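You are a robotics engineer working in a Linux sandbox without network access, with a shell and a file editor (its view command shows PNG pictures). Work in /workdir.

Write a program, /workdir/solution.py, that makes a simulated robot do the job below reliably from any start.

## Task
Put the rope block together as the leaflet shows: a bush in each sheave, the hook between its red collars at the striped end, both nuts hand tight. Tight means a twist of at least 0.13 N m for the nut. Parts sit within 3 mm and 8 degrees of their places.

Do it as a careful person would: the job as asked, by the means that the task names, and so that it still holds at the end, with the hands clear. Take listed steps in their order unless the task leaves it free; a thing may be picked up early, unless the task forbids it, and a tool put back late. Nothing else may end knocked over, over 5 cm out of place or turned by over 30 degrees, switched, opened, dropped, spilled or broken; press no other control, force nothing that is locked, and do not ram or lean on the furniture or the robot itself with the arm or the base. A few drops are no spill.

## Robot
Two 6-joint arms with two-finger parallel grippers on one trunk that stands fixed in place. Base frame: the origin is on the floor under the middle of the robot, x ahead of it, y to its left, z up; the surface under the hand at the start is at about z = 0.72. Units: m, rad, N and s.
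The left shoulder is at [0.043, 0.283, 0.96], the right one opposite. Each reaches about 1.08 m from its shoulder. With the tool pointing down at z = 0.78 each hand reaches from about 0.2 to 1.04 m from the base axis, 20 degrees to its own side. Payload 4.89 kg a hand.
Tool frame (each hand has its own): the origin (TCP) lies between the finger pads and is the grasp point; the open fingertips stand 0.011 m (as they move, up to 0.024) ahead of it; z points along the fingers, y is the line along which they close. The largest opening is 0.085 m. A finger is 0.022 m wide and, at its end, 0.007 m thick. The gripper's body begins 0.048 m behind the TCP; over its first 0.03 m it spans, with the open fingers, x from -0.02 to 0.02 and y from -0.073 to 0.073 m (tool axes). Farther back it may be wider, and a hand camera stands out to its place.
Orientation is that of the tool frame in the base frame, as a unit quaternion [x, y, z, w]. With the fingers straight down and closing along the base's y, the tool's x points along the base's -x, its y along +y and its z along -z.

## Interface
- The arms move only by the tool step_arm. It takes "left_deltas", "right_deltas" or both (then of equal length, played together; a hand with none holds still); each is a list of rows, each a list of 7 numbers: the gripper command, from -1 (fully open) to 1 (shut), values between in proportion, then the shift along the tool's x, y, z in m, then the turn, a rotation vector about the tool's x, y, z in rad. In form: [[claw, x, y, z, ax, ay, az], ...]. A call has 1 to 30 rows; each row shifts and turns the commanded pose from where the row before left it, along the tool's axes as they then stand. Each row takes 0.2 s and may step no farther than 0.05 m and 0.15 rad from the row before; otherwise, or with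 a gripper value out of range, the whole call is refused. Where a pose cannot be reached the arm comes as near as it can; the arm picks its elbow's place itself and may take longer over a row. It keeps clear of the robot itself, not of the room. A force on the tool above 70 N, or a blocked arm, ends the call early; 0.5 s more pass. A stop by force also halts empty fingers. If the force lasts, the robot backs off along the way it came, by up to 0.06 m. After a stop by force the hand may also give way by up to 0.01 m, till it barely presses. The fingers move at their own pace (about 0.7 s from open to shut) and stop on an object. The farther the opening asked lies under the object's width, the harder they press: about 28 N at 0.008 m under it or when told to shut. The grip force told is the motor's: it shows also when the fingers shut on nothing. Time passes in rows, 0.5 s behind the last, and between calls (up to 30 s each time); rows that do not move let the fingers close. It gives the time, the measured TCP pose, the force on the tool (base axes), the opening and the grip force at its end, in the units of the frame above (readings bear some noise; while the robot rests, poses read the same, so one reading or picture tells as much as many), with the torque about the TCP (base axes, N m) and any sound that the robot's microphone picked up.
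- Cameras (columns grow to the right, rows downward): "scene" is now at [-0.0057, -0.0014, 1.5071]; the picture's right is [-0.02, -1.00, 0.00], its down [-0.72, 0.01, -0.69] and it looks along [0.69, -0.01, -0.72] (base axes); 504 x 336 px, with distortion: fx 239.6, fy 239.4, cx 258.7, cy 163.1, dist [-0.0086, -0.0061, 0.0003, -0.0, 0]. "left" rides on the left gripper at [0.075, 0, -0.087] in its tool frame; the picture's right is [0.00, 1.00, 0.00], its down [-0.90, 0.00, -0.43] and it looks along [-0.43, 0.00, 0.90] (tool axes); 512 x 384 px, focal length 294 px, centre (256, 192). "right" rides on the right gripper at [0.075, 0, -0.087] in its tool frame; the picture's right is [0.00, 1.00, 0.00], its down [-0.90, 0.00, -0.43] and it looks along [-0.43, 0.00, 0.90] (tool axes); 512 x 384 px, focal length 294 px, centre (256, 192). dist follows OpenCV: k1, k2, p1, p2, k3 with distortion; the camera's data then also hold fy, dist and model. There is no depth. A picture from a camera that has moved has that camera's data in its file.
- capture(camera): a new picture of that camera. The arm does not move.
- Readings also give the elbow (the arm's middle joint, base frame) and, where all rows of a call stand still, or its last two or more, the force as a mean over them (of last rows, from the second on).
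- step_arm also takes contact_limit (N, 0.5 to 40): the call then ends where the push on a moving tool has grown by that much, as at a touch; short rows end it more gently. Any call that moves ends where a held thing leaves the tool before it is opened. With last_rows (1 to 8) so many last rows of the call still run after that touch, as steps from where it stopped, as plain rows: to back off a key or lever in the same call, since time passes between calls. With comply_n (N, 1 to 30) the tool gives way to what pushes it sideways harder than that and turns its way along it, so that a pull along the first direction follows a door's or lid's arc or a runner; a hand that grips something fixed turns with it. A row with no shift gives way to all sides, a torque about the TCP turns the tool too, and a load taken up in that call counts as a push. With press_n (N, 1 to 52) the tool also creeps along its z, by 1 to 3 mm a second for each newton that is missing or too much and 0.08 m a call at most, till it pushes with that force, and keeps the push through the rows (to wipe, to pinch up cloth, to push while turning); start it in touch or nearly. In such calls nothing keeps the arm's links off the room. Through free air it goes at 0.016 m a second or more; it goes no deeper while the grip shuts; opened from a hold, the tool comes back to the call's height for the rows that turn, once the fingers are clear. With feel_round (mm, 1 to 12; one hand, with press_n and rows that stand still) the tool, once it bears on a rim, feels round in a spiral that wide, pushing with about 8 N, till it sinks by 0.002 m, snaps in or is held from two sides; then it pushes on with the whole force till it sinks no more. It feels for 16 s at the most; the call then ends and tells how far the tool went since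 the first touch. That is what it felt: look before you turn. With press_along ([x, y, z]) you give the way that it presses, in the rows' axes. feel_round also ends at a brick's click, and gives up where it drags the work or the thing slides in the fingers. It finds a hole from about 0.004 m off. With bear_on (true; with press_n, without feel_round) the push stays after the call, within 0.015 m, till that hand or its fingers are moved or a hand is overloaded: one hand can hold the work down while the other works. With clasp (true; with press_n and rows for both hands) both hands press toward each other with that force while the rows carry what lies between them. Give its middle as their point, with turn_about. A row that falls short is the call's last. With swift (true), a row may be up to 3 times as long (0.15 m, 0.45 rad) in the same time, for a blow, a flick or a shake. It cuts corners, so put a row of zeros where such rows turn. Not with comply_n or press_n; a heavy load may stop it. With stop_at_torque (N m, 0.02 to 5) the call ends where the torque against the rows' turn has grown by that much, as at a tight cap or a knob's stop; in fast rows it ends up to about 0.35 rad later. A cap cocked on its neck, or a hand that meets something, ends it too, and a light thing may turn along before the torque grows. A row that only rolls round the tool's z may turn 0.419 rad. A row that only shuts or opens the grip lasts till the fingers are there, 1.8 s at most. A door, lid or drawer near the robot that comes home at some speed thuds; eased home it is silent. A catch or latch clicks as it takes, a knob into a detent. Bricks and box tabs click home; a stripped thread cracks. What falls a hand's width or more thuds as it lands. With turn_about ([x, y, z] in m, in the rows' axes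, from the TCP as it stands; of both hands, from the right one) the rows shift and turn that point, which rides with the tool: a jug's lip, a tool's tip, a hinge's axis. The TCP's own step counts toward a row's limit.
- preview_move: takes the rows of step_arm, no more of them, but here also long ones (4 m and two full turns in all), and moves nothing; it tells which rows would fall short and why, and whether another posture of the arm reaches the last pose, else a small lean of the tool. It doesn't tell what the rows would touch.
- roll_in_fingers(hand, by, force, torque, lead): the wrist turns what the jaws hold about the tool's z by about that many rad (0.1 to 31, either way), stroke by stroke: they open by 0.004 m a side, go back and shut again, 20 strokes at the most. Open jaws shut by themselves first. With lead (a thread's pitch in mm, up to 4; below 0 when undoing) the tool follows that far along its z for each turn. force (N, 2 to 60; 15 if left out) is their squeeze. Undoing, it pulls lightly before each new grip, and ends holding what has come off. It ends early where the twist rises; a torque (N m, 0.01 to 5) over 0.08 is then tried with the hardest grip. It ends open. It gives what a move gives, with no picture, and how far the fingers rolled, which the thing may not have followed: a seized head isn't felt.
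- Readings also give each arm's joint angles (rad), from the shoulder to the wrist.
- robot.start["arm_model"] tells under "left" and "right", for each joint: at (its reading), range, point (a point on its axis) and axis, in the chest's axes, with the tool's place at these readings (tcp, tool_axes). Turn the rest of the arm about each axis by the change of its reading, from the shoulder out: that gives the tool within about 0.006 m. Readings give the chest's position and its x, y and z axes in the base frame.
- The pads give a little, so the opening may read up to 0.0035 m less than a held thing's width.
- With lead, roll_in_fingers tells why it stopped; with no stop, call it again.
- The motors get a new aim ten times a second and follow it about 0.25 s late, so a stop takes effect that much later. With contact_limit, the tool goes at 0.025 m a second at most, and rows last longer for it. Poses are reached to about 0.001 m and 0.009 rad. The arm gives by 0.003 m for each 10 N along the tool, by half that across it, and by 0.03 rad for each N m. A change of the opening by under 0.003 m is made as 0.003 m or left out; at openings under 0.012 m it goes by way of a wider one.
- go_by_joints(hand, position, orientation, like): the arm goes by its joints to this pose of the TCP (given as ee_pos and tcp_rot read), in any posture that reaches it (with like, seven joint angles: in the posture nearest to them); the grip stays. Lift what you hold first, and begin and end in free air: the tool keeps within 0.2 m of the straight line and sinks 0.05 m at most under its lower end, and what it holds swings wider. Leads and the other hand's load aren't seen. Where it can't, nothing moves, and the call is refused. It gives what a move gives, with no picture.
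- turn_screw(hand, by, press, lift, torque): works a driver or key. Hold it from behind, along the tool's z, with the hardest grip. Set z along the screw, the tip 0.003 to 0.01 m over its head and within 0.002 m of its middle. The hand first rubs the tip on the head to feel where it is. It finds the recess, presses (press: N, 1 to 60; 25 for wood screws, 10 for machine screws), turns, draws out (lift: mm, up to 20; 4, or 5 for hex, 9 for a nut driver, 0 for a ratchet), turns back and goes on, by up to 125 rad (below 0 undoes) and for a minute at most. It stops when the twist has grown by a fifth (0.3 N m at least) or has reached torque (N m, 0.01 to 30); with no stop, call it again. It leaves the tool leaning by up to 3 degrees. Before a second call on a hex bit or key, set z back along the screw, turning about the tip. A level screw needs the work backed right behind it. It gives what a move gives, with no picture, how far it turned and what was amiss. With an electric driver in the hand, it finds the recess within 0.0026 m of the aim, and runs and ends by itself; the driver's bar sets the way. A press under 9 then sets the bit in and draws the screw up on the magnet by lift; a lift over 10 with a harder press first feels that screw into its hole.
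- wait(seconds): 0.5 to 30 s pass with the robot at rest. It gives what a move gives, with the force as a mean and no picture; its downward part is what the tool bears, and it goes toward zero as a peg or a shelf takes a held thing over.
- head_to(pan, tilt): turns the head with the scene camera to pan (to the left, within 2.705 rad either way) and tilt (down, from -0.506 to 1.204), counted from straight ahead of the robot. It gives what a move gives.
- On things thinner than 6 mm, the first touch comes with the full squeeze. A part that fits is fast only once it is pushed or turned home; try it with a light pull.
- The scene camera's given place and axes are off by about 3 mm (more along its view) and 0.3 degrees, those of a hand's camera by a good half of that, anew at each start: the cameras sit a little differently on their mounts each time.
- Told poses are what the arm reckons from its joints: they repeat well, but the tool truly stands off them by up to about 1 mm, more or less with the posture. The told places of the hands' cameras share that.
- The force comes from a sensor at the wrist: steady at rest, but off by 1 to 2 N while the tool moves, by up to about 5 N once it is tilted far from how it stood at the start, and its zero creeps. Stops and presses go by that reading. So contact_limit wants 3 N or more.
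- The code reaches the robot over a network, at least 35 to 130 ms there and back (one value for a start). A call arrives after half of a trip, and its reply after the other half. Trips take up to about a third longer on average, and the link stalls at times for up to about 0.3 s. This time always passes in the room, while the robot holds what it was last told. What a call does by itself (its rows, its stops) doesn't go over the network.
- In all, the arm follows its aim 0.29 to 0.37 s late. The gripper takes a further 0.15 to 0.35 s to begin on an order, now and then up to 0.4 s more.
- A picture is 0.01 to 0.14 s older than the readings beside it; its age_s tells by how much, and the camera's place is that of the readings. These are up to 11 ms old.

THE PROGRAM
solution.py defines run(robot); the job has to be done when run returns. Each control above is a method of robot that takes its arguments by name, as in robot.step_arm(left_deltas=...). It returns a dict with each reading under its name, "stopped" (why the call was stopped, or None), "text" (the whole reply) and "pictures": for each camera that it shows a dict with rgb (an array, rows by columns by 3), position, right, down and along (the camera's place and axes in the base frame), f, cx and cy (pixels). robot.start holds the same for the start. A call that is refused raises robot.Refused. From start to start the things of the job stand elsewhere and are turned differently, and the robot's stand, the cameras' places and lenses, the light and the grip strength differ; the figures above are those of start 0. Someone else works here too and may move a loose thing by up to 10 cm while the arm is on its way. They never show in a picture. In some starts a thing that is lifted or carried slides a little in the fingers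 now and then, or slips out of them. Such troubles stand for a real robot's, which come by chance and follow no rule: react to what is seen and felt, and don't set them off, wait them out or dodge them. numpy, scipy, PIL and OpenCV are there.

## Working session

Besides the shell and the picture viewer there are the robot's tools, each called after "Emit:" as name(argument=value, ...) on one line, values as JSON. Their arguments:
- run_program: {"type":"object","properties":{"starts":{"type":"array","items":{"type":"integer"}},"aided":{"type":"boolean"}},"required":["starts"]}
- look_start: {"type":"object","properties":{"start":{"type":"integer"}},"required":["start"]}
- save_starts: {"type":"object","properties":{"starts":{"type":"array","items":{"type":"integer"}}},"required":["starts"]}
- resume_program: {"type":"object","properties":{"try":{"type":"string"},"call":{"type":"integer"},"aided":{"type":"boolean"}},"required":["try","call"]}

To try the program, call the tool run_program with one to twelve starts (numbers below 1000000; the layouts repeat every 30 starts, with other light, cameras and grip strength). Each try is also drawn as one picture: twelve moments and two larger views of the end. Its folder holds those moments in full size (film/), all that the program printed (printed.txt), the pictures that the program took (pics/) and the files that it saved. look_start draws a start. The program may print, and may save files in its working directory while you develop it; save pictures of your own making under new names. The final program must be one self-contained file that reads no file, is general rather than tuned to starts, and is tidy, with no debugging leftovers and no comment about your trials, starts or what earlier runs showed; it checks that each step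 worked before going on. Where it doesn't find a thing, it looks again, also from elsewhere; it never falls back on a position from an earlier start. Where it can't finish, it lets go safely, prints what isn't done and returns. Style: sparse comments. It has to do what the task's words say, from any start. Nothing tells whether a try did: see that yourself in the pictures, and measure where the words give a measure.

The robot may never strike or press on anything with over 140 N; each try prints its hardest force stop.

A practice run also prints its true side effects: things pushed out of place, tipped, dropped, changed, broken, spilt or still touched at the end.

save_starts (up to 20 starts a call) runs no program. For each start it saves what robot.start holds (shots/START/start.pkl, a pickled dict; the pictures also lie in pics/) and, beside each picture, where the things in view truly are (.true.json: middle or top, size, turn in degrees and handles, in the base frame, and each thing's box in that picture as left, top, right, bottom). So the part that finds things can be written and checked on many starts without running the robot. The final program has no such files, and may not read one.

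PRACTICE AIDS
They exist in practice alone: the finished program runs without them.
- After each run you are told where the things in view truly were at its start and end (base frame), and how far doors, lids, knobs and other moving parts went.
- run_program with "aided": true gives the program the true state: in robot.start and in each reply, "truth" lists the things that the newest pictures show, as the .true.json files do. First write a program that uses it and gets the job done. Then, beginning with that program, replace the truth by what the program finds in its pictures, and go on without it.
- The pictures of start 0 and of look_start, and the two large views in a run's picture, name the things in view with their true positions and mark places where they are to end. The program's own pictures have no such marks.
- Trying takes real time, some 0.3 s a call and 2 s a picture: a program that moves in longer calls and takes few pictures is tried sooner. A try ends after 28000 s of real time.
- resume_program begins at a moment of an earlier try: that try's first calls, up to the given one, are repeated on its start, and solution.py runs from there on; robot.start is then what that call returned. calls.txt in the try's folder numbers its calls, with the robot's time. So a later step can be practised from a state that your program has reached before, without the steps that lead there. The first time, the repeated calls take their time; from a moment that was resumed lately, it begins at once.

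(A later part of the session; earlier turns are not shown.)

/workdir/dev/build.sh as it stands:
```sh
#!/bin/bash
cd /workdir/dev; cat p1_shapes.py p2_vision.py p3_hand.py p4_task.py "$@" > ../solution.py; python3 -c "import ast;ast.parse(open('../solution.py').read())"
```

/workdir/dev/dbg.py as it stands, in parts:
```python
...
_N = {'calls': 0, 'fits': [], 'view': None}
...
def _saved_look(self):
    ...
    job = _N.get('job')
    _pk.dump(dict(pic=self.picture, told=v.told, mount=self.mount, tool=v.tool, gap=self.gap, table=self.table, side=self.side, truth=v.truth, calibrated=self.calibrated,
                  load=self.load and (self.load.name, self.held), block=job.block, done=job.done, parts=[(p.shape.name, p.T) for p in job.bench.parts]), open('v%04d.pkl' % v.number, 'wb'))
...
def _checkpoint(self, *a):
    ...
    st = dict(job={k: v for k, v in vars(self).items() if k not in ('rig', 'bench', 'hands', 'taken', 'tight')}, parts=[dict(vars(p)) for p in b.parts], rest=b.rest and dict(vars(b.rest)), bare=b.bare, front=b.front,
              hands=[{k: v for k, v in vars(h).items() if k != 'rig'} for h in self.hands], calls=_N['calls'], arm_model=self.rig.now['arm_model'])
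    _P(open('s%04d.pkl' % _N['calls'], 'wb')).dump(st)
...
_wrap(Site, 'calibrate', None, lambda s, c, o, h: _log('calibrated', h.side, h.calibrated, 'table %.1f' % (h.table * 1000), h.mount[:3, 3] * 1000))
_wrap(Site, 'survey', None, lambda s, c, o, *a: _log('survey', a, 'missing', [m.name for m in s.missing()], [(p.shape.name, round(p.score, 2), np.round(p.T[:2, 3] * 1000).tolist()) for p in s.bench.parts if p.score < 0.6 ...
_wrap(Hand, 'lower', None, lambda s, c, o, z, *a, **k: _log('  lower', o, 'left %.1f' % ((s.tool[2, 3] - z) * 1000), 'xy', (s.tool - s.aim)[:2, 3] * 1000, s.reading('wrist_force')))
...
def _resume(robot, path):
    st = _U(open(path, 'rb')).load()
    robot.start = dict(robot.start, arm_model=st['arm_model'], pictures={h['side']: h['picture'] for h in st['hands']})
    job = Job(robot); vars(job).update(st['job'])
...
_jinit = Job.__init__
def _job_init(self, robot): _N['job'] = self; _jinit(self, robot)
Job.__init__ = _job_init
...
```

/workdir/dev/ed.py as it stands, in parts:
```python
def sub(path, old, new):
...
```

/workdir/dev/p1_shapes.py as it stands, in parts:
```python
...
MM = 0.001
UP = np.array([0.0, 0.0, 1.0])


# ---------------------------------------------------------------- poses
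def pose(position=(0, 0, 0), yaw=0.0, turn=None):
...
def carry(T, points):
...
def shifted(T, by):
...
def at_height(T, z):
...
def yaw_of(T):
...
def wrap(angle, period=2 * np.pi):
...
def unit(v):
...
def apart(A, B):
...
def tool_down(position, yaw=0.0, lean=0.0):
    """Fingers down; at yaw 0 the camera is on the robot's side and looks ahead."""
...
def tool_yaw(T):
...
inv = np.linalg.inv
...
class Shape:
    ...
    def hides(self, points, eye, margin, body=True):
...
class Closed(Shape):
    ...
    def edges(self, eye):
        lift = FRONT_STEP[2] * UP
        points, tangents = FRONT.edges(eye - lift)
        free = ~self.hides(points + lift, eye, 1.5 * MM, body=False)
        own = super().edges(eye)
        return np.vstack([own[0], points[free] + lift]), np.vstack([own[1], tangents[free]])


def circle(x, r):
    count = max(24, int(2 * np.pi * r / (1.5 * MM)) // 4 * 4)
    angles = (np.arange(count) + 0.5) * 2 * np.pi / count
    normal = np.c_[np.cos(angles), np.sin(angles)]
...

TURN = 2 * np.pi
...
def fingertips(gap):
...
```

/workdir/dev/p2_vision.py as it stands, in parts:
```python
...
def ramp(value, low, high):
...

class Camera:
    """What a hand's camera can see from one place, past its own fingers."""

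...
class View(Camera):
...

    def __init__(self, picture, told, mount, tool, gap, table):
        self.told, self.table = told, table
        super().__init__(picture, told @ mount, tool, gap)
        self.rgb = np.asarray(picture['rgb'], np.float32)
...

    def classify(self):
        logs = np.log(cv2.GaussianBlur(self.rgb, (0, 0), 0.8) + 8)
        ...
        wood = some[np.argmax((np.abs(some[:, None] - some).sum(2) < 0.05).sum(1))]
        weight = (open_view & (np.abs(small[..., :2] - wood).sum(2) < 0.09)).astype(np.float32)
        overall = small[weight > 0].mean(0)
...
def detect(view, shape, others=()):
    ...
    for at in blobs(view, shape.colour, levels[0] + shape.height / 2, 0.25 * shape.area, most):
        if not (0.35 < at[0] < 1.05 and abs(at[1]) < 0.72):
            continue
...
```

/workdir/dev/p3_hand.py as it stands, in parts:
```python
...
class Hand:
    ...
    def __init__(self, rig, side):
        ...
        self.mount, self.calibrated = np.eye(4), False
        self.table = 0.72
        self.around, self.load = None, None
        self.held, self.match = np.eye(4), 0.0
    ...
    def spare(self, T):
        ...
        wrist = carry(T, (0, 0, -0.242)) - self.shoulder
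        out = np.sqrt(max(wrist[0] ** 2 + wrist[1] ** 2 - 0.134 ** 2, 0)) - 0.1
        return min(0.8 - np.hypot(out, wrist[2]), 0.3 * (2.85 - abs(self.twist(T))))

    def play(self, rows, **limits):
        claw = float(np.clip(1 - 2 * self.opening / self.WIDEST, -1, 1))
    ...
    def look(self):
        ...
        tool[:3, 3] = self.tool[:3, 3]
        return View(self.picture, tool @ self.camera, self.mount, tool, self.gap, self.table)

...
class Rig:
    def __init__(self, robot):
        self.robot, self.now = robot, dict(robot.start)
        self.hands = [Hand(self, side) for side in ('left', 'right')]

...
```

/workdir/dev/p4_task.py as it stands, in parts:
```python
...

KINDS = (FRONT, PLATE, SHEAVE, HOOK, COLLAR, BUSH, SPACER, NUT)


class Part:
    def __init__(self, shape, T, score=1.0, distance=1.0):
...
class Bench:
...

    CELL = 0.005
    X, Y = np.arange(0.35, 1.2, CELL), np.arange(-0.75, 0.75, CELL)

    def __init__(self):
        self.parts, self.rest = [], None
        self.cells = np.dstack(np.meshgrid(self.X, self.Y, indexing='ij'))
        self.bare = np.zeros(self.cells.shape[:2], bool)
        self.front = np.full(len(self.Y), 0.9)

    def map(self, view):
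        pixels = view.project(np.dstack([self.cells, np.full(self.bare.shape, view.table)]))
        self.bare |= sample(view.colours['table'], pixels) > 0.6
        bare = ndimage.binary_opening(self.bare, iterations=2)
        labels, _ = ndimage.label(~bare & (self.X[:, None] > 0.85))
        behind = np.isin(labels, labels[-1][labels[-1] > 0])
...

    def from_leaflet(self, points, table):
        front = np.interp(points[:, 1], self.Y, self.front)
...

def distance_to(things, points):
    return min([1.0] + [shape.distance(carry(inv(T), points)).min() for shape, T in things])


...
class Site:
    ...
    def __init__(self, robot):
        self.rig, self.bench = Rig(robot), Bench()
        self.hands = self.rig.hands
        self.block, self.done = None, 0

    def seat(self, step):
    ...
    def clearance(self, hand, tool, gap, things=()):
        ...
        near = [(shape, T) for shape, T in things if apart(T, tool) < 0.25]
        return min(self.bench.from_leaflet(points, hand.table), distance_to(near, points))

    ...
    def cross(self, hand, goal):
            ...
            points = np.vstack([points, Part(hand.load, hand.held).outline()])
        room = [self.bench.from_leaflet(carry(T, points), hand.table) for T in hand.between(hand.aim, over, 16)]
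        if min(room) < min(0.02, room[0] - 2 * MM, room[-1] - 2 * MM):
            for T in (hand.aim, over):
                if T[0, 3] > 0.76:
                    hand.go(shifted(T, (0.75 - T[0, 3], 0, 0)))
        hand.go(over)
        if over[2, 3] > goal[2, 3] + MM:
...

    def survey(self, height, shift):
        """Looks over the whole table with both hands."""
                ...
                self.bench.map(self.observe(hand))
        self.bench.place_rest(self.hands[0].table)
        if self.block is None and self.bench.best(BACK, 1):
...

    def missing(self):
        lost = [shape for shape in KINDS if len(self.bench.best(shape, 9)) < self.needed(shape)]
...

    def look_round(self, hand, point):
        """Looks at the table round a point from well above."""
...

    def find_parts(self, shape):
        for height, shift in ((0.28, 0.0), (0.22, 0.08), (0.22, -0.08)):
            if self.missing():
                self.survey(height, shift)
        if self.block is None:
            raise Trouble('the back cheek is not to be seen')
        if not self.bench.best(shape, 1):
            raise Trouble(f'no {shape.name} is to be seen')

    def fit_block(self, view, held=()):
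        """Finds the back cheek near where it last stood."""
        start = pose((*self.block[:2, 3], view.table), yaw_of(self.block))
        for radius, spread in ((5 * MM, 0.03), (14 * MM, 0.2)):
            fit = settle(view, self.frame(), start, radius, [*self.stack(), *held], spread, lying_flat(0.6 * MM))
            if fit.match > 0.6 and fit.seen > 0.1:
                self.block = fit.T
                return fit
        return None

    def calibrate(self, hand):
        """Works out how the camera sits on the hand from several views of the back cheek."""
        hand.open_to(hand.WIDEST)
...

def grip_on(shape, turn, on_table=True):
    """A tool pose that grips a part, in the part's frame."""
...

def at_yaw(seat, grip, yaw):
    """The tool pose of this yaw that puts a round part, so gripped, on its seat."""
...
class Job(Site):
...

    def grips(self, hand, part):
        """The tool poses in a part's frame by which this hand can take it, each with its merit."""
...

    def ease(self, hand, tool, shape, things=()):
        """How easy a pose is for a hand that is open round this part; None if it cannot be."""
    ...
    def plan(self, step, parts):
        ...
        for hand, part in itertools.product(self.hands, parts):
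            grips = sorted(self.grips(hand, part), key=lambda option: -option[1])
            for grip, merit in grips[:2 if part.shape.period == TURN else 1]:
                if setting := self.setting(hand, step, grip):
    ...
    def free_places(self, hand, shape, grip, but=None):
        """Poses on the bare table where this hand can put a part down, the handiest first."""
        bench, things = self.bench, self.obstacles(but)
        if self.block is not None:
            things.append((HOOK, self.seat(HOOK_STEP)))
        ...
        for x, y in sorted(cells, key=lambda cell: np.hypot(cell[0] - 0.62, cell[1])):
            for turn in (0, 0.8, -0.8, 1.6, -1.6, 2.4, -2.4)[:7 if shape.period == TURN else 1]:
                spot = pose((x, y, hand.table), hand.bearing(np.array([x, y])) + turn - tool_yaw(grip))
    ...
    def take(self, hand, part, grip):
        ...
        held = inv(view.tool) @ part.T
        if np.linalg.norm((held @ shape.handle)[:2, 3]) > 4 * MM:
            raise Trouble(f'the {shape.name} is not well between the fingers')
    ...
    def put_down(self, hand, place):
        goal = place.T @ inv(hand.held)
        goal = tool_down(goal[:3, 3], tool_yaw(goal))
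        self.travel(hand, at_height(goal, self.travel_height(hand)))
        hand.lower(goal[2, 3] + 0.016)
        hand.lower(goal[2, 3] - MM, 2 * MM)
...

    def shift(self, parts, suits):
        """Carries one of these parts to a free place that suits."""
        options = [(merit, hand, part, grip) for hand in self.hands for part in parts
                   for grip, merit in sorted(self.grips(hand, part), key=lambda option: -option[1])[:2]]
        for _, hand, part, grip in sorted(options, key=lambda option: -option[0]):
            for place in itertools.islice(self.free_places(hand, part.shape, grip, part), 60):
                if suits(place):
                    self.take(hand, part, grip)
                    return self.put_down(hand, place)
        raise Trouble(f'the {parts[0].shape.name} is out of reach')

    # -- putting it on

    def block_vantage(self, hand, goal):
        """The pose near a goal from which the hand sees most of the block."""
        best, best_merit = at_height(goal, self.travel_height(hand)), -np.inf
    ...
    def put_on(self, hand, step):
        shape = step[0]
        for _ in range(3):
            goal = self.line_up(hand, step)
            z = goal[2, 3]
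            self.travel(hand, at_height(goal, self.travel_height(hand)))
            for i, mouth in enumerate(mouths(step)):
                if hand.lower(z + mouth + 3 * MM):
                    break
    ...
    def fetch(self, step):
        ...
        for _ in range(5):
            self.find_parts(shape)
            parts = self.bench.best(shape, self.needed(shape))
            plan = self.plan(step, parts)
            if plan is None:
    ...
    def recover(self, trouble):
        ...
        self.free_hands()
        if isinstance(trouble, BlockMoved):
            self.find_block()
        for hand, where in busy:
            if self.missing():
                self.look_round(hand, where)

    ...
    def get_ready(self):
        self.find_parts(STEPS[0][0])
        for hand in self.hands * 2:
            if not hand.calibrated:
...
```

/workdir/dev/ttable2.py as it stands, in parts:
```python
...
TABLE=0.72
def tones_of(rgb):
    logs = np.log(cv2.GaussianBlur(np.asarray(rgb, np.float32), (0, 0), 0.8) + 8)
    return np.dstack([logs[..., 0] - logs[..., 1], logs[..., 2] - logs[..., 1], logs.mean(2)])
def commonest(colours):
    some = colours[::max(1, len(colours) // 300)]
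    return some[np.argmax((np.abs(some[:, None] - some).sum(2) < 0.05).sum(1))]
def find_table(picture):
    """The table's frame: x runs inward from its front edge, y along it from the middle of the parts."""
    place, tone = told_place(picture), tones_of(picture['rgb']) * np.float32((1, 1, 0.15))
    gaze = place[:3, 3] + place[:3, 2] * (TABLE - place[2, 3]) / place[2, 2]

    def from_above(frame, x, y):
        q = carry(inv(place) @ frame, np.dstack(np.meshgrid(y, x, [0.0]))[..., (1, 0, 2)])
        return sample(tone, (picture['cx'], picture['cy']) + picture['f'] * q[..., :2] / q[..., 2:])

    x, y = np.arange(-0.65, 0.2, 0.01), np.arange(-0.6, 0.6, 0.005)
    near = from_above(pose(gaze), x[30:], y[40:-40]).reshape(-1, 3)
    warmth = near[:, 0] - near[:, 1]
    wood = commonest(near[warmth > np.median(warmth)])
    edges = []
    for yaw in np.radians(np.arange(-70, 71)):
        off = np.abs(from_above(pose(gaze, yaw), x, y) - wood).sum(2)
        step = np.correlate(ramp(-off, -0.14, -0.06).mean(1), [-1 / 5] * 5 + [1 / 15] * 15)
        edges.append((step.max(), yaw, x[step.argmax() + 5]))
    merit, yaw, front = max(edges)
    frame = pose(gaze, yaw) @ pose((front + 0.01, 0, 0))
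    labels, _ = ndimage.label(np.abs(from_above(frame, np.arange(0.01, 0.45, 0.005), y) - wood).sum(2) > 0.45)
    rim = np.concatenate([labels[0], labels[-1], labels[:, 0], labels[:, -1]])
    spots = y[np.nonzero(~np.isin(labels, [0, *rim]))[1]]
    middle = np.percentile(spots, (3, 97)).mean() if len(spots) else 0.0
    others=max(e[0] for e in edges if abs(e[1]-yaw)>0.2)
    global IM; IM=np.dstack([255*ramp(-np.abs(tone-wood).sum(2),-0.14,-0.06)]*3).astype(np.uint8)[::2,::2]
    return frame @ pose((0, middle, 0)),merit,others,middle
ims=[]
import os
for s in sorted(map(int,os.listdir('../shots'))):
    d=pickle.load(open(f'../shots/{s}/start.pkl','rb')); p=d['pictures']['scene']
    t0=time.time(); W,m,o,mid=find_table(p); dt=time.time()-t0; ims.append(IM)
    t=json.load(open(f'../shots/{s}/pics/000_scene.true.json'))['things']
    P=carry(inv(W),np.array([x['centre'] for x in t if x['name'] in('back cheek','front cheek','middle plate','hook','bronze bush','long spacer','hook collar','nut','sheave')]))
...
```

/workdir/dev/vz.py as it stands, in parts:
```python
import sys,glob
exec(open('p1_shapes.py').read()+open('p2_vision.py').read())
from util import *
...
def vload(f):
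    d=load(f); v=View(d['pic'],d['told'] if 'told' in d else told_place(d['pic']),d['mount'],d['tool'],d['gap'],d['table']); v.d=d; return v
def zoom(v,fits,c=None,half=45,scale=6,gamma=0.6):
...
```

View /tmp/sc.png

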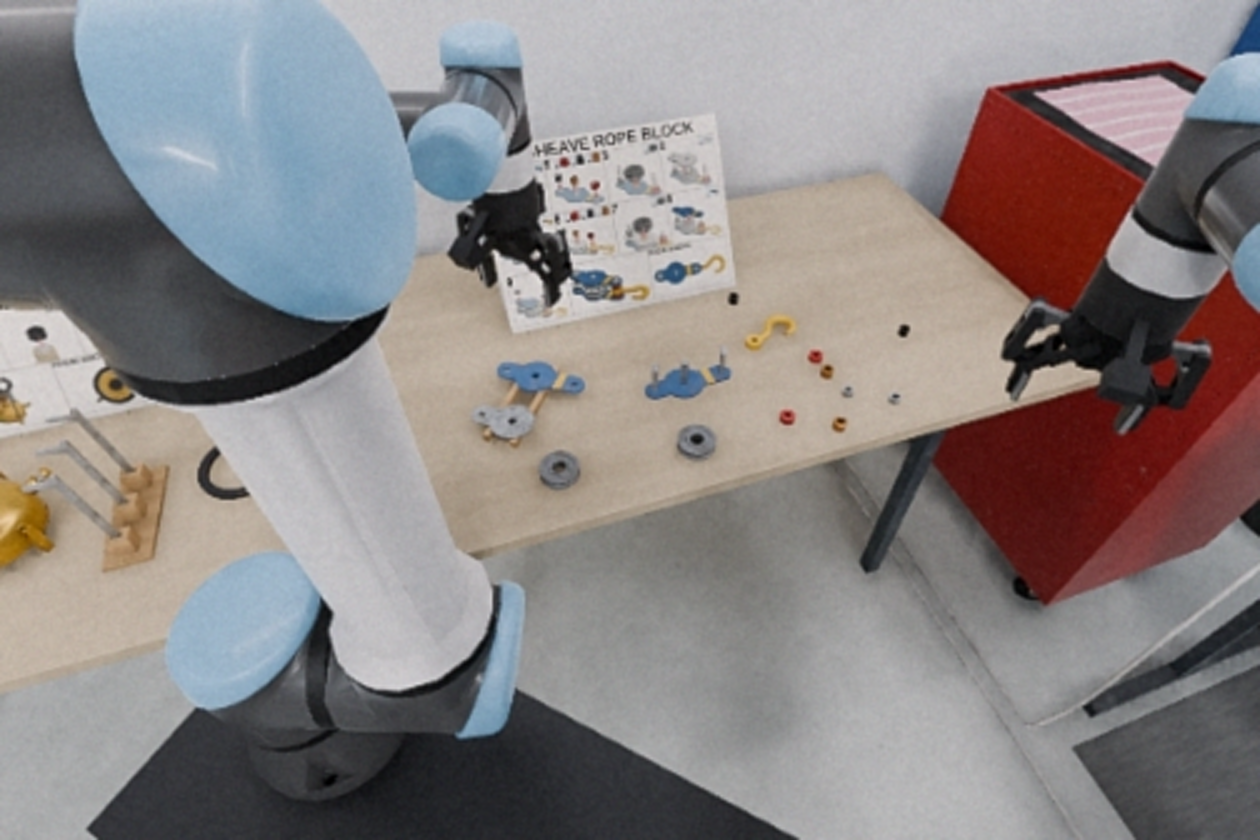

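```bash
cd /workdir/dev && python3 - <<'E'
from ed import *
# ---- shapes
f='p1_shapes.py'
sub(f,"UP = np.array([0.0, 0.0, 1.0])\n","UP = np.array([0.0, 0.0, 1.0])\nTABLE = 0.72\n")
between(f,"        lift = FRONT_STEP[2] * UP\n","\n\ndef circle(",'''        lift = FRONT_STEP[2] * UP
        lower, upper = super().edges(eye), FRONT.edges(eye - lift)
        keep = np.r_[~FRONT.hides(lower[0] - lift, eye - lift, 1.5 * MM),
                     ~self.hides(upper[0] + lift, eye, 1.5 * MM, body=False)]
        return np.vstack([lower[0], upper[0] + lift])[keep], np.vstack([lower[1], upper[1]])[keep]
''')
# ---- vision
f='p2_vision.py'
sub(f,"class Camera:\n",'''def tones_of(rgb):
    """Red and blue against green, and the light, all as logarithms."""
    logs = np.log(cv2.GaussianBlur(np.asarray(rgb, np.float32), (0, 0), 0.8) + 8)
    return np.dstack([logs[..., 0] - logs[..., 1], logs[..., 2] - logs[..., 1], logs.mean(2)])


def commonest(tones):
    some = tones[::max(1, len(tones) // 300)]
    return some[np.argmax((np.abs(some[:, None] - some).sum(2) < 0.05).sum(1))]


def find_table(picture):
    """The table top's frame: x runs inward from its front edge, y along it from the middle of the parts."""
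    place, tones = told_place(picture), tones_of(picture['rgb']) * np.float32((1, 1, 0.15))
    gaze = place[:3, 3] + place[:3, 2] * (TABLE - place[2, 3]) / place[2, 2]

    def from_above(frame, x, y):
        q = carry(inv(place) @ frame, np.dstack(np.meshgrid(x, y, [0.0], indexing='ij')))
        return sample(tones, (picture['cx'], picture['cy']) + picture['f'] * q[..., :2] / q[..., 2:])

    x, y = np.arange(-0.65, 0.2, 0.01), np.arange(-0.6, 0.6, 0.005)
    near = from_above(pose(gaze), x[30:], y[40:-40]).reshape(-1, 3)
    warmth = near[:, 0] - near[:, 1]
    wood = commonest(near[warmth > np.median(warmth)])
    edges = []
    for yaw in np.radians(np.arange(-70, 71)):
        wooden = 1 - ramp(np.abs(from_above(pose(gaze, yaw), x, y) - wood).sum(2), 0.06, 0.14)
        step = np.correlate(wooden.mean(1), [-1 / 5] * 5 + [1 / 15] * 15)
        edges.append((step.max(), yaw, x[step.argmax() + 5]))
    _, yaw, front = max(edges)
    frame = pose(gaze, yaw) @ pose((front, 0, 0))
    labels, _ = ndimage.label(np.abs(from_above(frame, np.arange(0.02, 0.46, 0.005), y) - wood).sum(2) > 0.45)
    rim = np.concatenate([labels[0], labels[-1], labels[:, 0], labels[:, -1]])
    spots = y[np.nonzero(~np.isin(labels, [0, *rim]))[1]]
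    return frame @ pose((0, np.percentile(spots, (3, 97)).mean() if len(spots) else 0.0, 0))


class Camera:
''')
sub(f,'''tool, gap, table):
        self.told, self.table = told, table
''','''tool, gap, top):
        self.told, self.top, self.table = told, top, top[2, 3]
''')
between(f,"    def classify(self):","        weight = (open_view",'''    def over_table(self, points, depth, width):
        x, y, _ = np.moveaxis(carry(inv(self.top), points), -1, 0)
        return (x > -0.02) & (x < depth) & (np.abs(y) < width)

    def classify(self):
        tone, (rows, columns) = tones_of(self.rgb), self.size
        small, open_view = tone[2::4, 2::4], self.open_view[2::4, 2::4] > 0
        pixels = np.dstack(np.meshgrid(np.arange(2, columns, 4), np.arange(2, rows, 4)))
        likely = open_view & self.over_table(self.onto(pixels, self.table), 0.4, 0.48)
        wood = commonest(small[likely if likely.sum() > 500 else open_view][:, :2])
''')
sub(f,"if not (0.35 < at[0] < 1.05 and abs(at[1]) < 0.72):","if not view.over_table(at, 0.53, 0.65):")
# ---- hand
f='p3_hand.py'
sub(f,"self.table = 0.72\n","self.table = TABLE\n")
sub(f,"0.134 ** 2, 0)) - 0.1\n","0.134 ** 2, 0)) - 0.1 * abs(T[2, 2])\n")
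sub(f,"    def play(self, rows",'''    def within_reach(self, T):
        """This pose, drawn toward the shoulder as far as need be."""
        back = unit((self.shoulder - T[:3, 3]) * (1, 1, 0))
        poses = [shifted(T, back * length) for length in np.arange(0, 0.5, 0.02)]
        return next((U for U in poses if self.spare(U) > 0), poses[-1])

    def play(self, rows''')
sub(f,"tool, self.gap, self.table)","tool, self.gap, at_height(self.rig.top, self.table))")
sub(f,"        self.hands = [Hand(self, side)","        self.top = find_table(self.now['pictures']['scene'])\n        self.hands = [Hand(self, side)")
# ---- task
f='p4_task.py'
between(f,"    CELL = 0.005\n","        self.bare |=",'''    CELL = 0.005
    X, Y = np.arange(-0.05, 0.68, CELL), np.arange(-0.75, 0.75, CELL)

    def __init__(self, top):
        self.top, self.parts, self.rest = top, [], None
        self.cells = carry(top, np.dstack(np.meshgrid(self.X, self.Y, [0.0], indexing='ij')))
        self.bare = np.zeros(self.cells.shape[:2], bool)
        self.front = np.full(len(self.Y), 0.38)

    def map(self, view):
        pixels = view.project(self.cells)
''')
sub(f,"(self.X[:, None] > 0.85)","(self.X[:, None] > 0.33)")
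between(f,"    def from_leaflet(","\n\ndef distance_to",'''    def from_leaflet(self, points):
        x, y, rise = carry(inv(self.top), points).T
        return np.maximum(0.94 * (np.interp(y, self.Y, self.front) + 0.3 * rise - x), rise - 0.275).min()

    def clear_of_leaflet(self, T):
        depth = (inv(self.top) @ T)[0, 3]
        return shifted(T, self.top[:3, 0] * min(0.0, 0.23 - depth))

    def open_spots(self):
        """Points with bare wood all round, those that both hands reach best first."""
        room = ndimage.distance_transform_edt(self.bare) * self.CELL
        free = (room > 0.04) & (self.X[:, None] > 0.04) & (self.X[:, None] < 0.3) & (np.abs(self.Y) < 0.48)
        spots = self.cells[::6, ::6][free[::6, ::6]]
        return sorted(spots[:, :2], key=lambda spot: np.hypot(spot[0] - 0.62, spot[1]))
''')
sub(f,'''        self.rig, self.bench = Rig(robot), Bench()
        self.hands = self.rig.hands
        self.block, self.done = None, 0
''','''        self.rig = Rig(robot)
        self.hands, self.bench = self.rig.hands, Bench(self.rig.top)
        self.block, self.done, self.surveys = None, 0, 0
''')
sub(f,"self.bench.from_leaflet(points, hand.table)","self.bench.from_leaflet(points)")
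sub(f,"self.bench.from_leaflet(carry(T, points), hand.table)","self.bench.from_leaflet(carry(T, points))")
sub(f,'''                if T[0, 3] > 0.76:
                    hand.go(shifted(T, (0.75 - T[0, 3], 0, 0)))
''','''                hand.go(self.bench.clear_of_leaflet(T))
''')
between(f,"    def survey(self, height, shift):","        self.bench.place_rest",'''    def look_over(self):
        """Finds the table anew with the head's camera, the arms out of the way."""
        for hand in self.hands:
            self.park(hand)
        self.rig.call('capture', camera='scene')
        self.rig.top = find_table(self.rig.now['pictures']['scene'])
        self.bench = Bench(self.rig.top)

    def survey(self):
        """Looks over the whole table with the hands' cameras, each time from other places."""
        height, shift, turn = SURVEYS[self.surveys % len(SURVEYS)]
        self.surveys += 1
        for i, y in enumerate((0.36, 0.11, -0.14, -0.39)):
            places = [self.bench.top @ tool_down((x, y + shift, height), turn) for x in (0.04, 0.24)]
            hand = max(self.hands, key=lambda hand: hand.spare(places[1]))
            hand.open_to(hand.WIDEST)
            for place in places[::-1 if i % 2 else 1]:
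                self.travel(hand, hand.within_reach(place))
                self.bench.map(self.observe(hand))
''')
sub(f,"SHEAVE, HOOK, COLLAR, BUSH, SPACER, NUT)\n","""SHEAVE, HOOK, COLLAR, BUSH, SPACER, NUT)
# Ways to look over the table: the height, a shift along it and a turn of the camera.
SURVEYS = ((0.28, 0.0, 0.0), (0.22, 0.08, 0.0), (0.22, -0.08, 0.0), (0.2, -0.04, 0.5), (0.2, 0.04, -0.5))
""")
between(f,"    def missing(self):","    def look_round",'''    def lacks_parts(self):
        return self.block is None or any(len(self.bench.best(s, 9)) < self.needed(s) for s in KINDS)

''')
between(f,"    def find_parts(self, shape):","    def calibrate",'''    def find_parts(self, shape):
        for _ in range(3):
            if not self.bench.best(shape, 1):
                self.survey()
        if not self.bench.best(shape, 1):
            raise Trouble(f'no {shape.name} is to be seen')
        return self.bench.best(shape, self.needed(shape))

    def fit_block(self, view, held=()):
        """Finds the block near where it last stood."""
        self.block = pose((*self.block[:2, 3], view.table), yaw_of(self.block))
        others = [*self.stack(but=FRONT_STEP), *held]
        slack = lying_flat(0.6 * MM if self.frame() is BACK else 0.2 * MM)
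        for radius, spread in ((5 * MM, 0.03), (14 * MM, 0.2)):
            fit = settle(view, self.frame(), self.block, radius, others, spread, slack)
            if fit.match > 0.6 and fit.seen > 0.1:
                self.block = fit.T
                return fit
        return None

''')
between(f,"def grip_on(","def at_yaw",'''def grip_on(shape, turn, on_table=True, lean=0.0):
    """A tool pose that grips a part, in the part's frame."""
    tips = {SHEAVE: 1.5, NUT: 3.0}.get(shape, 2.0)
    if shape in REST_UNDER:
        tips = -0.2 if on_table else -4.0
    ends = tool_down((0, 0, (tips + 11 * np.sin(lean)) * MM), turn, -lean)
    return shape.handle @ ends @ pose((0, 0, -fingertips(shape.pinch)))


''')
between(f,"    def grips(self, hand, part):","    def ease(",'''    def grips(self, hand, part, lean=0.0):
        """The tool poses in a part's frame by which this hand can take it, with their merits, the best first."""
        shape, things, options = part.shape, self.obstacles(part), []
        for turn in np.arange(0, TURN - 0.01, min(shape.period, TURN / 2) or TURN / 24):
            grip = grip_on(shape, turn, part.T[2, 3] < hand.table + REST.height / 2, lean)
            merit = self.ease(hand, part.T @ grip, shape, things)
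            if merit is not None:
                options.append((grip, merit - turn * (shape is HOOK)))
        return sorted(options, key=lambda option: -option[1])

''')
sub(f,'''            grips = sorted(self.grips(hand, part), key=lambda option: -option[1])
            for grip, merit in grips[:2''','''            for grip, merit in self.grips(hand, part)[:2''')
between(f,"        bench, things = self.bench, self.obstacles(but)\n","            for turn in (0, 0.8",'''        things = [*self.obstacles(but), (HOOK, self.seat(HOOK_STEP))]
        for x, y in self.bench.open_spots():
''')
sub(f,"if np.linalg.norm((held @ shape.handle)[:2, 3]) > 4 * MM:","if apart(held @ shape.handle, inv(grip) @ shape.handle) > 4 * MM:")
sub(f,'''        goal = tool_down(goal[:3, 3], tool_yaw(goal))
        self.travel(hand, at_height(goal, self.travel_height(hand)))
        hand.lower(goal[2, 3] + 0.016)''','''        self.travel(hand, at_height(goal, self.travel_height(hand)))
        hand.lower(goal[2, 3] + 0.016)''')
between(f,"    def shift(self, parts, suits):","    # -- putting it on",'''    def shift(self, parts, suits):
        """Carries one of these parts to a free place that suits; the hand leans out for a far one."""
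        for lean in (0.0, 0.25, 0.45):
            options = [(merit + hand.calibrated, hand, part, grip) for hand in self.hands for part in parts
                       for grip, merit in self.grips(hand, part, lean)[:2]]
            for _, hand, part, grip in sorted(options, key=lambda option: -option[0]):
                for place in itertools.islice(self.free_places(hand, part.shape, grip, part), 60):
                    if suits(place):
                        self.take(hand, part, grip)
                        return self.put_down(hand, place)
        for part in parts:
            self.bench.forget(part)
        raise Trouble(f'the {parts[0].shape.name} is out of reach')

''')
sub(f,'''            self.find_parts(shape)
            parts = self.bench.best(shape, self.needed(shape))
''','''            parts = self.find_parts(shape)
''')
sub(f,'''        if isinstance(trouble, BlockMoved):
            self.find_block()
        for hand, where in busy:
            if self.missing():
''','''        if self.block is None:
            return self.look_over()
        if isinstance(trouble, BlockMoved):
            self.find_block()
        for hand, where in busy:
            if self.lacks_parts():
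''')
sub(f,'''        self.find_parts(STEPS[0][0])
''','''        for _ in range(3):
            if self.lacks_parts():
                self.survey()
        if self.block is None:
            raise Trouble('the back cheek is not to be seen')
''')
# ---- dbg
f='dbg.py'
sub(f,"table=self.table, side","table=self.table, top=v.top, side")
sub(f,"'missing', [m.name for m in s.missing()],","'top', s.bench.top[:2, 3], np.degrees(yaw_of(s.bench.top)), 'missing', [m.name for m in KINDS if len(s.bench.best(m, 9)) < s.needed(m)],")
sub(f,"calls=_N['calls'], arm_model","calls=_N['calls'], scene=_N['scene'], arm_model")
sub(f,"pictures={h['side']: h['picture'] for h in st['hands']})","pictures=dict({h['side']: h['picture'] for h in st['hands']}, scene=st['scene']))")
sub(f,"def _job_init(self, robot): _N['job'] = self;","def _job_init(self, robot): _N['job'] = self; _N['scene'] = robot.start['pictures']['scene'];")
f='vz.py'
sub(f,"d['gap'],d['table'])","d['gap'],d['top'] if 'top' in d else (pose((0.56,0.2,d['table']),0.785) if 'start12/' in f else pose((0.525,0.03,d['table']))))")
E
./build.sh dbg.py; grep -n "BlockMoved\|TROUBLE the block" ../runs/017_start{4,5,13}/log.txt | head; grep -n "block FAILED" ../runs/017_start{4,5,13}/log.txt | head
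```

```text
../runs/017_start4/log.txt:347:[485 771s] TROUBLE the block is not where it was
../runs/017_start4/log.txt:353:[495 793s] TROUBLE the block is not where it was
../runs/017_start4/log.txt:358:[499 800s] TROUBLE the block is not where it was
../runs/017_start4/log.txt:363:[503 807s] TROUBLE the block is not where it was
../runs/017_start4/log.txt:368:[509 817s] TROUBLE the block is not where it was
../runs/017_start4/log.txt:373:[515 827s] TROUBLE the block is not where it was
../runs/017_start4/log.txt:378:[521 837s] TROUBLE the block is not where it was
../runs/017_start4/log.txt:383:[527 846s] TROUBLE the block is not where it was
../runs/017_start4/log.txt:388:[533 856s] TROUBLE the block is not where it was
../runs/017_start4/log.txt:411:    raise BlockMoved('the block is not where it was')
../runs/017_start4/log.txt:346:[485 771s]   block FAILED back cheek m0.71 s0.12 c0.00 at [673.1 -57.4 720.4] -57.8 err [-0.7 -1.2  0.4] tilt 0 dyaw 0.2
../runs/017_start4/log.txt:352:[495 793s]   block FAILED back cheek m0.73 s0.12 c0.00 at [674.4 -56.7 720.2] -57.1 err [ 0.7 -0.5  0.2] tilt 0 dyaw 0.9
../runs/017_start4/log.txt:357:[499 800s]   block FAILED back cheek m0.81 s0.12 c0.00 at [673.  -57.5 720.1] -59.1 err [-0.9 -1.4  0.1] tilt 0 dyaw -1.1
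../runs/017_start4/log.txt:362:[503 807s]   block FAILED back cheek m0.81 s0.12 c0.00 at [672.8 -57.2 720.2] -59.0 err [-1.1 -1.   0.2] tilt 0 dyaw -1.0
../runs/017_start4/log.txt:367:[509 817s]   block FAILED back cheek m0.79 s0.12 c0.00 at [674.4 -56.8 720.3] -56.9 err [ 0.8 -0.5  0.3] tilt 0 dyaw 1.1
../runs/017_start4/log.txt:372:[515 827s]   block FAILED back cheek m0.75 s0.12 c0.00 at [672.7 -57.7 720.1] -58.9 err [-1.1 -1.6  0.1] tilt 0 dyaw -0.9
../runs/017_start4/log.txt:377:[521 837s]   block FAILED back cheek m0.73 s0.12 c0.00 at [673.  -57.6 720.1] -59.0 err [-0.8 -1.4  0.1] tilt 0 dyaw -1.0
../runs/017_start4/log.txt:382:[527 846s]   block FAILED back cheek m0.73 s0.12 c0.00 at [672.9 -57.5 720.1] -58.9 err [-0.9 -1.3  0.1] tilt 0 dyaw -0.9
../runs/017_start4/log.txt:387:[533 856s]   block FAILED back cheek m0.88 s0.12 c0.00 at [672.6 -57.6 720.2] -59.1 err [-1.3 -1.5  0.2] tilt 0 dyaw -1.1
../runs/017_start5/log.txt:296:[421 779s]   block FAILED back cheek m0.84 s0.09 c0.00 at [669.9 -12.  720. ] 117.0 err [-0.7 -0.9 -0. ] tilt 0 dyaw 1.0
```

```bash
cd /workdir/dev && cat > tclosed.py <<'E'
exec(open('vz.py').read()+open('p3_hand.py').read()+open('p4_task.py').read())
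import re
for run in sys.argv[1:]:
  out=[]
  for f in sorted(glob.glob(run+'/v*.pkl')):
    d=load(f)
    if d['done']<11: continue
    v=vload(f)
    s=Site.__new__(Site); s.block=d['block']; s.done=d['done']
    tr=[t for t in (d['truth'] or []) if t['name']=='back cheek']
    if not tr: continue
    held=[(SH[d['load'][0]],v.tool@d['load'][1])] if d['load'] else []
    fit=s.fit_block(v,held)
    if fit is None: out.append('FAIL:'+f[-8:-4]); continue
    e=(carry(fit.T,np.array((8,0,30))*MM)-tr[0]['centre'])*1000
    out.append('m%.2f s%.2f (%.1f %.1f %.1f) %.1f'%(fit.match,fit.seen,*e,np.degrees(wrap(yaw_of(fit.T)-np.radians(tr[0]['yaw'])))))
  print(run,' | '.join(out[:14]))
E
python3 tclosed.py ../runs/017_start{1,2,3,4,5,6,7,8,9,10,13}
cat > tsurv.py <<'E'
exec(open('vz.py').read()+open('p3_hand.py').read()+open('p4_task.py').read())
for f in sorted(glob.glob('../runs/017_start12/v*.pkl'))[:24]:
    v=vload(f)
    print(f[-8:-4],v.d['side'],np.round(v.tool[:3,3],2),[(x.shape.name[:4],*np.round(x.T[:2,3]*1000).astype(int).tolist()) for x in detect_all(v,(BACK,*KINDS))])
E
python3 tsurv.py
```

```text
../runs/017_start1 m0.66 s0.37 (-0.1 2.1 0.3) -0.1 | m0.69 s0.10 (-5.1 1.7 0.3) 4.0 | FAIL:0373 | m0.77 s0.91 (0.0 2.1 0.7) -0.2 | m0.68 s0.97 (-0.1 0.6 0.5) -0.1 | FAIL:0422 | FAIL:0426 | FAIL:0429 | m0.81 s0.77 (0.1 0.9 0.7) -0.3 | m0.85 s0.83 (0.2 1.3 0.7) 0.5 | m0.89 s0.56 (0.2 1.0 0.4) 0.4 | m0.73 s0.86 (0.4 0.4 0.6) 0.5 | m0.82 s0.90 (0.5 0.9 0.2) 0.4 | m0.88 s0.81 (0.9 0.5 0.4) 0.3
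../runs/017_start2 FAIL:0402 | FAIL:0406 | FAIL:0409 | m0.61 s0.93 (0.4 0.4 0.2) 0.3 | m0.68 s0.98 (0.6 -0.1 0.2) 0.2 | m0.71 s0.25 (0.3 1.4 -0.3) 1.0 | FAIL:0461 | FAIL:0465 | m0.64 s0.82 (-0.3 0.2 -0.3) -0.3 | m0.67 s0.85 (-0.3 -0.2 -0.3) -0.2 | m0.88 s0.55 (-0.2 -0.1 -0.2) -0.4 | m0.91 s0.56 (0.1 -0.3 -0.2) -0.4 | m0.80 s0.88 (0.3 -0.5 0.1) -0.1 | m0.78 s0.89 (0.1 -0.4 -0.3) 0.1
../runs/017_start3 m0.64 s0.36 (1.5 1.6 -0.3) 0.1 | m0.67 s0.15 (2.3 -1.5 -0.4) -3.2 | FAIL:0353 | m0.61 s0.87 (-0.7 0.0 0.2) -0.1 | FAIL:0404 | m0.74 s0.67 (-0.2 0.6 -0.0) -0.4 | m0.73 s0.16 (0.1 0.8 -0.2) -0.3 | FAIL:0413 | m0.78 s0.88 (0.4 0.3 -0.1) -0.2 | m0.81 s0.91 (-0.8 0.8 -0.0) -0.1 | m0.75 s0.65 (0.6 1.1 -0.3) 0.1 | m0.71 s0.84 (-0.5 0.3 -0.1) -0.0 | m0.67 s0.81 (-0.5 0.9 -0.2) 0.3 | m0.79 s0.87 (-0.4 1.0 -0.3) 0.3
../runs/017_start4 FAIL:0474 | FAIL:0478 | FAIL:0482 | m0.92 s0.65 (-0.9 -0.9 0.5) -0.0 | m0.93 s0.94 (-0.6 -1.4 0.3) 0.0 | m0.93 s0.70 (-0.8 -1.0 0.3) -0.2 | m0.94 s0.99 (-1.0 -1.6 0.3) 0.1 | m0.93 s0.70 (-0.6 -1.2 0.4) -0.2 | m0.93 s0.97 (-0.8 -1.4 0.3) 0.0 | m0.95 s0.69 (-0.8 -0.8 0.4) -0.2 | m0.94 s0.98 (-0.9 -1.5 0.3) 0.0 | m0.87 s0.98 (-0.9 -1.3 0.3) 0.0 | m0.92 s0.70 (-0.8 -1.1 0.3) -0.1 | m0.93 s0.98 (-1.1 -1.4 0.3) -0.0
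../runs/017_start5 FAIL:0351 | FAIL:0355 | FAIL:0358 | m0.79 s0.95 (0.8 -0.9 0.6) 0.1 | m0.72 s0.96 (0.2 -0.8 0.2) -0.3 | FAIL:0410 | FAIL:0414 | FAIL:0418 | m0.88 s0.59 (-0.1 -0.5 0.3) -0.1 | m0.96 s0.92 (0.1 -0.1 0.0) -0.4 | m0.90 s0.72 (-0.0 -0.7 0.3) -0.4 | FAIL:0433 | FAIL:0436 | FAIL:0439
../runs/017_start6 FAIL:0368 | FAIL:0371 | FAIL:0374 | m0.69 s0.89 (-0.0 -0.6 0.3) -0.2 | m0.74 s0.98 (1.0 -0.9 0.3) -0.2 | FAIL:0425 | FAIL:0428 | FAIL:0431 | m0.72 s0.81 (0.4 -0.5 -0.0) -0.6 | m0.70 s0.88 (-0.5 -0.2 0.1) 0.3 | m0.81 s0.55 (-0.2 -0.5 0.1) -0.0 | m0.72 s0.87 (-0.0 -0.8 0.3) 0.6 | m0.83 s0.87 (0.1 -1.6 -0.1) 0.2 | m0.80 s0.83 (0.2 -1.4 -0.2) -0.1
../runs/017_start7 FAIL:0462 | FAIL:0465 | FAIL:0468 | m0.81 s0.76 (-1.2 -0.5 0.7) -1.0 | m0.88 s0.73 (-0.6 -0.6 0.6) -0.7 | FAIL:0517 | FAIL:0521 | FAIL:0525 | m0.85 s0.91 (-0.2 -0.2 0.5) -0.4 | m0.80 s0.89 (-0.6 -0.4 0.4) -0.1 | m0.90 s0.57 (0.1 -0.7 0.5) -0.1 | m0.92 s0.68 (-0.9 -1.3 0.6) -0.4 | m0.87 s0.69 (-1.0 -1.2 0.3) -0.1 | m0.85 s0.85 (-0.7 -0.8 0.4) 0.1
../runs/017_start8 FAIL:0410 | FAIL:0413 | FAIL:0417 | m0.72 s0.82 (-0.8 0.9 0.1) -0.2 | m0.70 s0.94 (-0.2 0.8 0.0) -0.3 | FAIL:0468 | FAIL:0472 | FAIL:0475 | m0.86 s0.88 (0.1 1.5 -0.2) -0.0 | m0.68 s0.77 (-1.0 1.1 -0.3) 0.7 | m0.66 s0.67 (-0.5 1.3 -0.4) 0.7 | m0.75 s0.85 (-0.8 0.2 0.1) 0.1 | m0.74 s0.85 (-0.6 0.2 -0.3) 0.5 | m0.77 s0.73 (-0.5 0.6 -0.4) 0.8
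../runs/017_start9 FAIL:0341 | FAIL:0345 | FAIL:0348 | m0.68 s0.91 (0.5 -0.5 0.2) -0.1 | m0.64 s0.91 (0.4 -0.4 -0.0) -0.1 | FAIL:0401 | FAIL:0405 | FAIL:0408 | m0.72 s0.86 (0.1 -0.2 0.1) -0.1 | m0.77 s0.92 (-0.4 -1.0 -0.1) 0.2 | m0.73 s0.70 (0.6 -0.9 -0.2) 0.2 | m0.66 s0.80 (0.0 -1.1 -0.0) 0.3 | m0.75 s0.79 (0.4 -0.1 -0.2) 0.1 | m0.75 s0.86 (0.3 0.0 -0.3) 0.0
../runs/017_start10 FAIL:0331 | FAIL:0334 | FAIL:0337 | m0.66 s0.94 (0.8 0.3 0.3) -0.2 | m0.72 s0.74 (0.2 -0.1 0.1) 0.6 | m0.66 s0.50 (-0.1 -0.3 0.1) 0.7 | m0.61 s0.29 (0.3 -0.7 -0.1) -0.0 | m0.71 s0.20 (0.5 -0.5 -0.1) -0.2 | m0.75 s0.87 (0.0 0.1 0.0) 0.7 | m0.82 s0.91 (1.0 0.6 0.1) 0.3 | m0.78 s0.57 (0.8 0.3 0.1) 0.2 | m0.85 s0.58 (0.1 0.2 0.0) 0.3 | m0.72 s0.71 (0.0 0.3 0.1) 0.7 | m0.80 s0.76 (0.3 -0.5 -0.1) -0.0
../runs/017_start13 FAIL:0537 | FAIL:0541 | FAIL:0544 | m0.86 s0.74 (2.0 0.5 0.6) -0.2 | m0.66 s0.95 (1.8 -0.4 0.4) -0.4 | FAIL:0601 | FAIL:0605 | FAIL:0608 | m0.87 s0.63 (2.1 0.8 0.5) -0.4 | m0.92 s0.92 (1.9 0.6 0.3) -0.6 | m0.86 s0.74 (1.9 0.5 0.6) -0.3 | m0.93 s0.92 (1.9 0.5 0.3) -0.6 | m0.88 s0.74 (2.2 0.6 0.5) -0.3 | m0.92 s0.92 (1.9 0.3 0.3) -0.5
0003 left [0.56 0.42 1.  ] [('midd', 506, 523), ('shea', 465, 417), ('hook', 845, 263), ('fron', 604, 545), ('shea', 599, 262), ('back', 709, 332), ('coll', 708, 158), ('bush', 726, 84), ('nut', 819, 21), ('nut', 802, 91), ('spac', 939, 337)]
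0005 left [0.77 0.42 1.  ] [('hook', 846, 263), ('back', 709, 332), ('coll', 859, 159), ('coll', 708, 158), ('bush', 829, 132), ('spac', 987, 41), ('spac', 940, 337)]
0007 left [0.77 0.14 1.  ] [('hook', 846, 264), ('back', 709, 332), ('coll', 707, 158), ('bush', 829, 131), ('nut', 803, 90), ('coll', 859, 159), ('nut', 821, 20), ('bush', 726, 82), ('spac', 988, 41)]
0009 left [0.56 0.14 1.  ] [('hook', 845, 263), ('shea', 599, 262), ('back', 709, 332), ('coll', 707, 158), ('coll', 858, 159), ('nut', 802, 89), ('bush', 726, 82), ('bush', 829, 131), ('nut', 820, 20), ('spac', 940, 338), ('spac', 988, 41)]
0012 right [ 0.56 -0.38  1.  ] []
0014 right [ 0.77 -0.38  1.  ] []
0016 right [ 0.77 -0.12  1.  ] [('coll', 708, 155), ('coll', 859, 156), ('nut', 821, 16), ('bush', 726, 79), ('nut', 803, 86), ('bush', 829, 127)]
0018 right [ 0.56 -0.12  1.  ] [('coll', 707, 155), ('nut', 820, 16), ('spac', 989, 38)]
0021 left [0.56 0.5  0.94] [('midd', 506, 523), ('shea', 465, 416), ('fron', 604, 545), ('shea', 599, 262)]
0023 left [0.77 0.5  0.94] [('hook', 846, 263), ('back', 709, 332)]
0025 left [0.77 0.22 0.94] [('hook', 846, 263), ('back', 709, 331), ('bush', 727, 82), ('bush', 829, 131), ('nut', 803, 89), ('coll', 859, 159), ('nut', 821, 19), ('coll', 708, 158), ('spac', 940, 337)]
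0027 left [0.56 0.22 0.94] [('shea', 599, 262), ('hook', 846, 263), ('shea', 465, 417), ('back', 710, 332), ('coll', 858, 159), ('coll', 708, 158), ('bush', 828, 131), ('nut', 802, 90)]
0030 right [ 0.56 -0.3   0.94] []
0032 right [ 0.77 -0.3   0.94] []
0034 right [ 0.77 -0.04  0.94] [('bush', 830, 128), ('coll', 708, 155), ('nut', 821, 16), ('nut', 803, 86), ('coll', 859, 156), ('bush', 727, 79), ('spac', 989, 38)]
0036 right [ 0.56 -0.04  0.94] [('nut', 802, 86), ('bush', 726, 79), ('nut', 820, 16)]
0039 left [0.56 0.34 0.94] [('shea', 465, 416), ('hook', 846, 263), ('shea', 599, 262), ('fron', 604, 545), ('midd', 506, 523), ('back', 710, 332), ('bush', 726, 83)]
0041 left [0.77 0.34 0.94] [('hook', 846, 263), ('back', 709, 332), ('coll', 708, 157), ('coll', 859, 159), ('nut', 803, 89), ('bush', 829, 131), ('spac', 940, 337), ('spac', 988, 41)]
0043 left [0.77 0.06 0.94] [('hook', 846, 264), ('nut', 803, 89), ('bush', 830, 131), ('coll', 859, 159), ('nut', 821, 19), ('coll', 708, 158), ('bush', 726, 82), ('spac', 940, 338), ('spac', 989, 40)]
0045 left [0.56 0.06 0.94] [('shea', 599, 263), ('coll', 708, 158), ('coll', 859, 160), ('bush', 726, 82), ('bush', 829, 131), ('nut', 803, 90), ('nut', 820, 20)]
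0048 right [ 0.56 -0.46  0.94] []
0050 right [ 0.77 -0.46  0.94] []
0052 right [ 0.77 -0.2   0.94] [('nut', 821, 16)]
0054 right [ 0.56 -0.2   0.94] [('bush', 726, 79)]
```

```bash
cd /workdir/dev && cat > t1.py <<'E'
exec(open('vz.py').read()+open('p3_hand.py').read()+open('p4_task.py').read())
ims=[]
for run in ('017_start2','017_start9','017_start3'):
  n=0
  for f in sorted(glob.glob('../runs/'+run+'/v*.pkl')):
    d=load(f)
    if d['done']<11: continue
    v=vload(f)
    s=Site.__new__(Site); s.block=d['block']; s.done=d['done']
    held=[(SH[d['load'][0]],v.tool@d['load'][1])] if d['load'] else []
    fit=s.fit_block(v,held)
    if fit and fit.seen>0.7 and fit.match<0.7 and n<1:
        print(f,fit.match,[ (t['name'],t['centre'],t['tilt']) for t in d['truth'] if t['name'] in('front cheek','back cheek')]); n+=1
        ims.append(zoom(v,[fit],v.project(carry(fit.T,(0.008,0,0.03))),half=135,scale=2))
tile(ims,'/tmp/z.png',3)
E
python3 t1.py
```

```text
../runs/017_start2/v0412.pkl 0.60935134 [('back cheek', [0.662, -0.144, 0.75], 0), ('front cheek', [0.662, -0.144, 0.765], 1)]
../runs/017_start9/v0351.pkl 0.67858714 [('back cheek', [0.677, 0.053, 0.75], 0), ('front cheek', [0.678, 0.053, 0.765], 1)]
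../runs/017_start3/v0356.pkl 0.6087552 [('back cheek', [0.691, -0.163, 0.75], 0), ('front cheek', [0.691, -0.163, 0.765], 1)]
```

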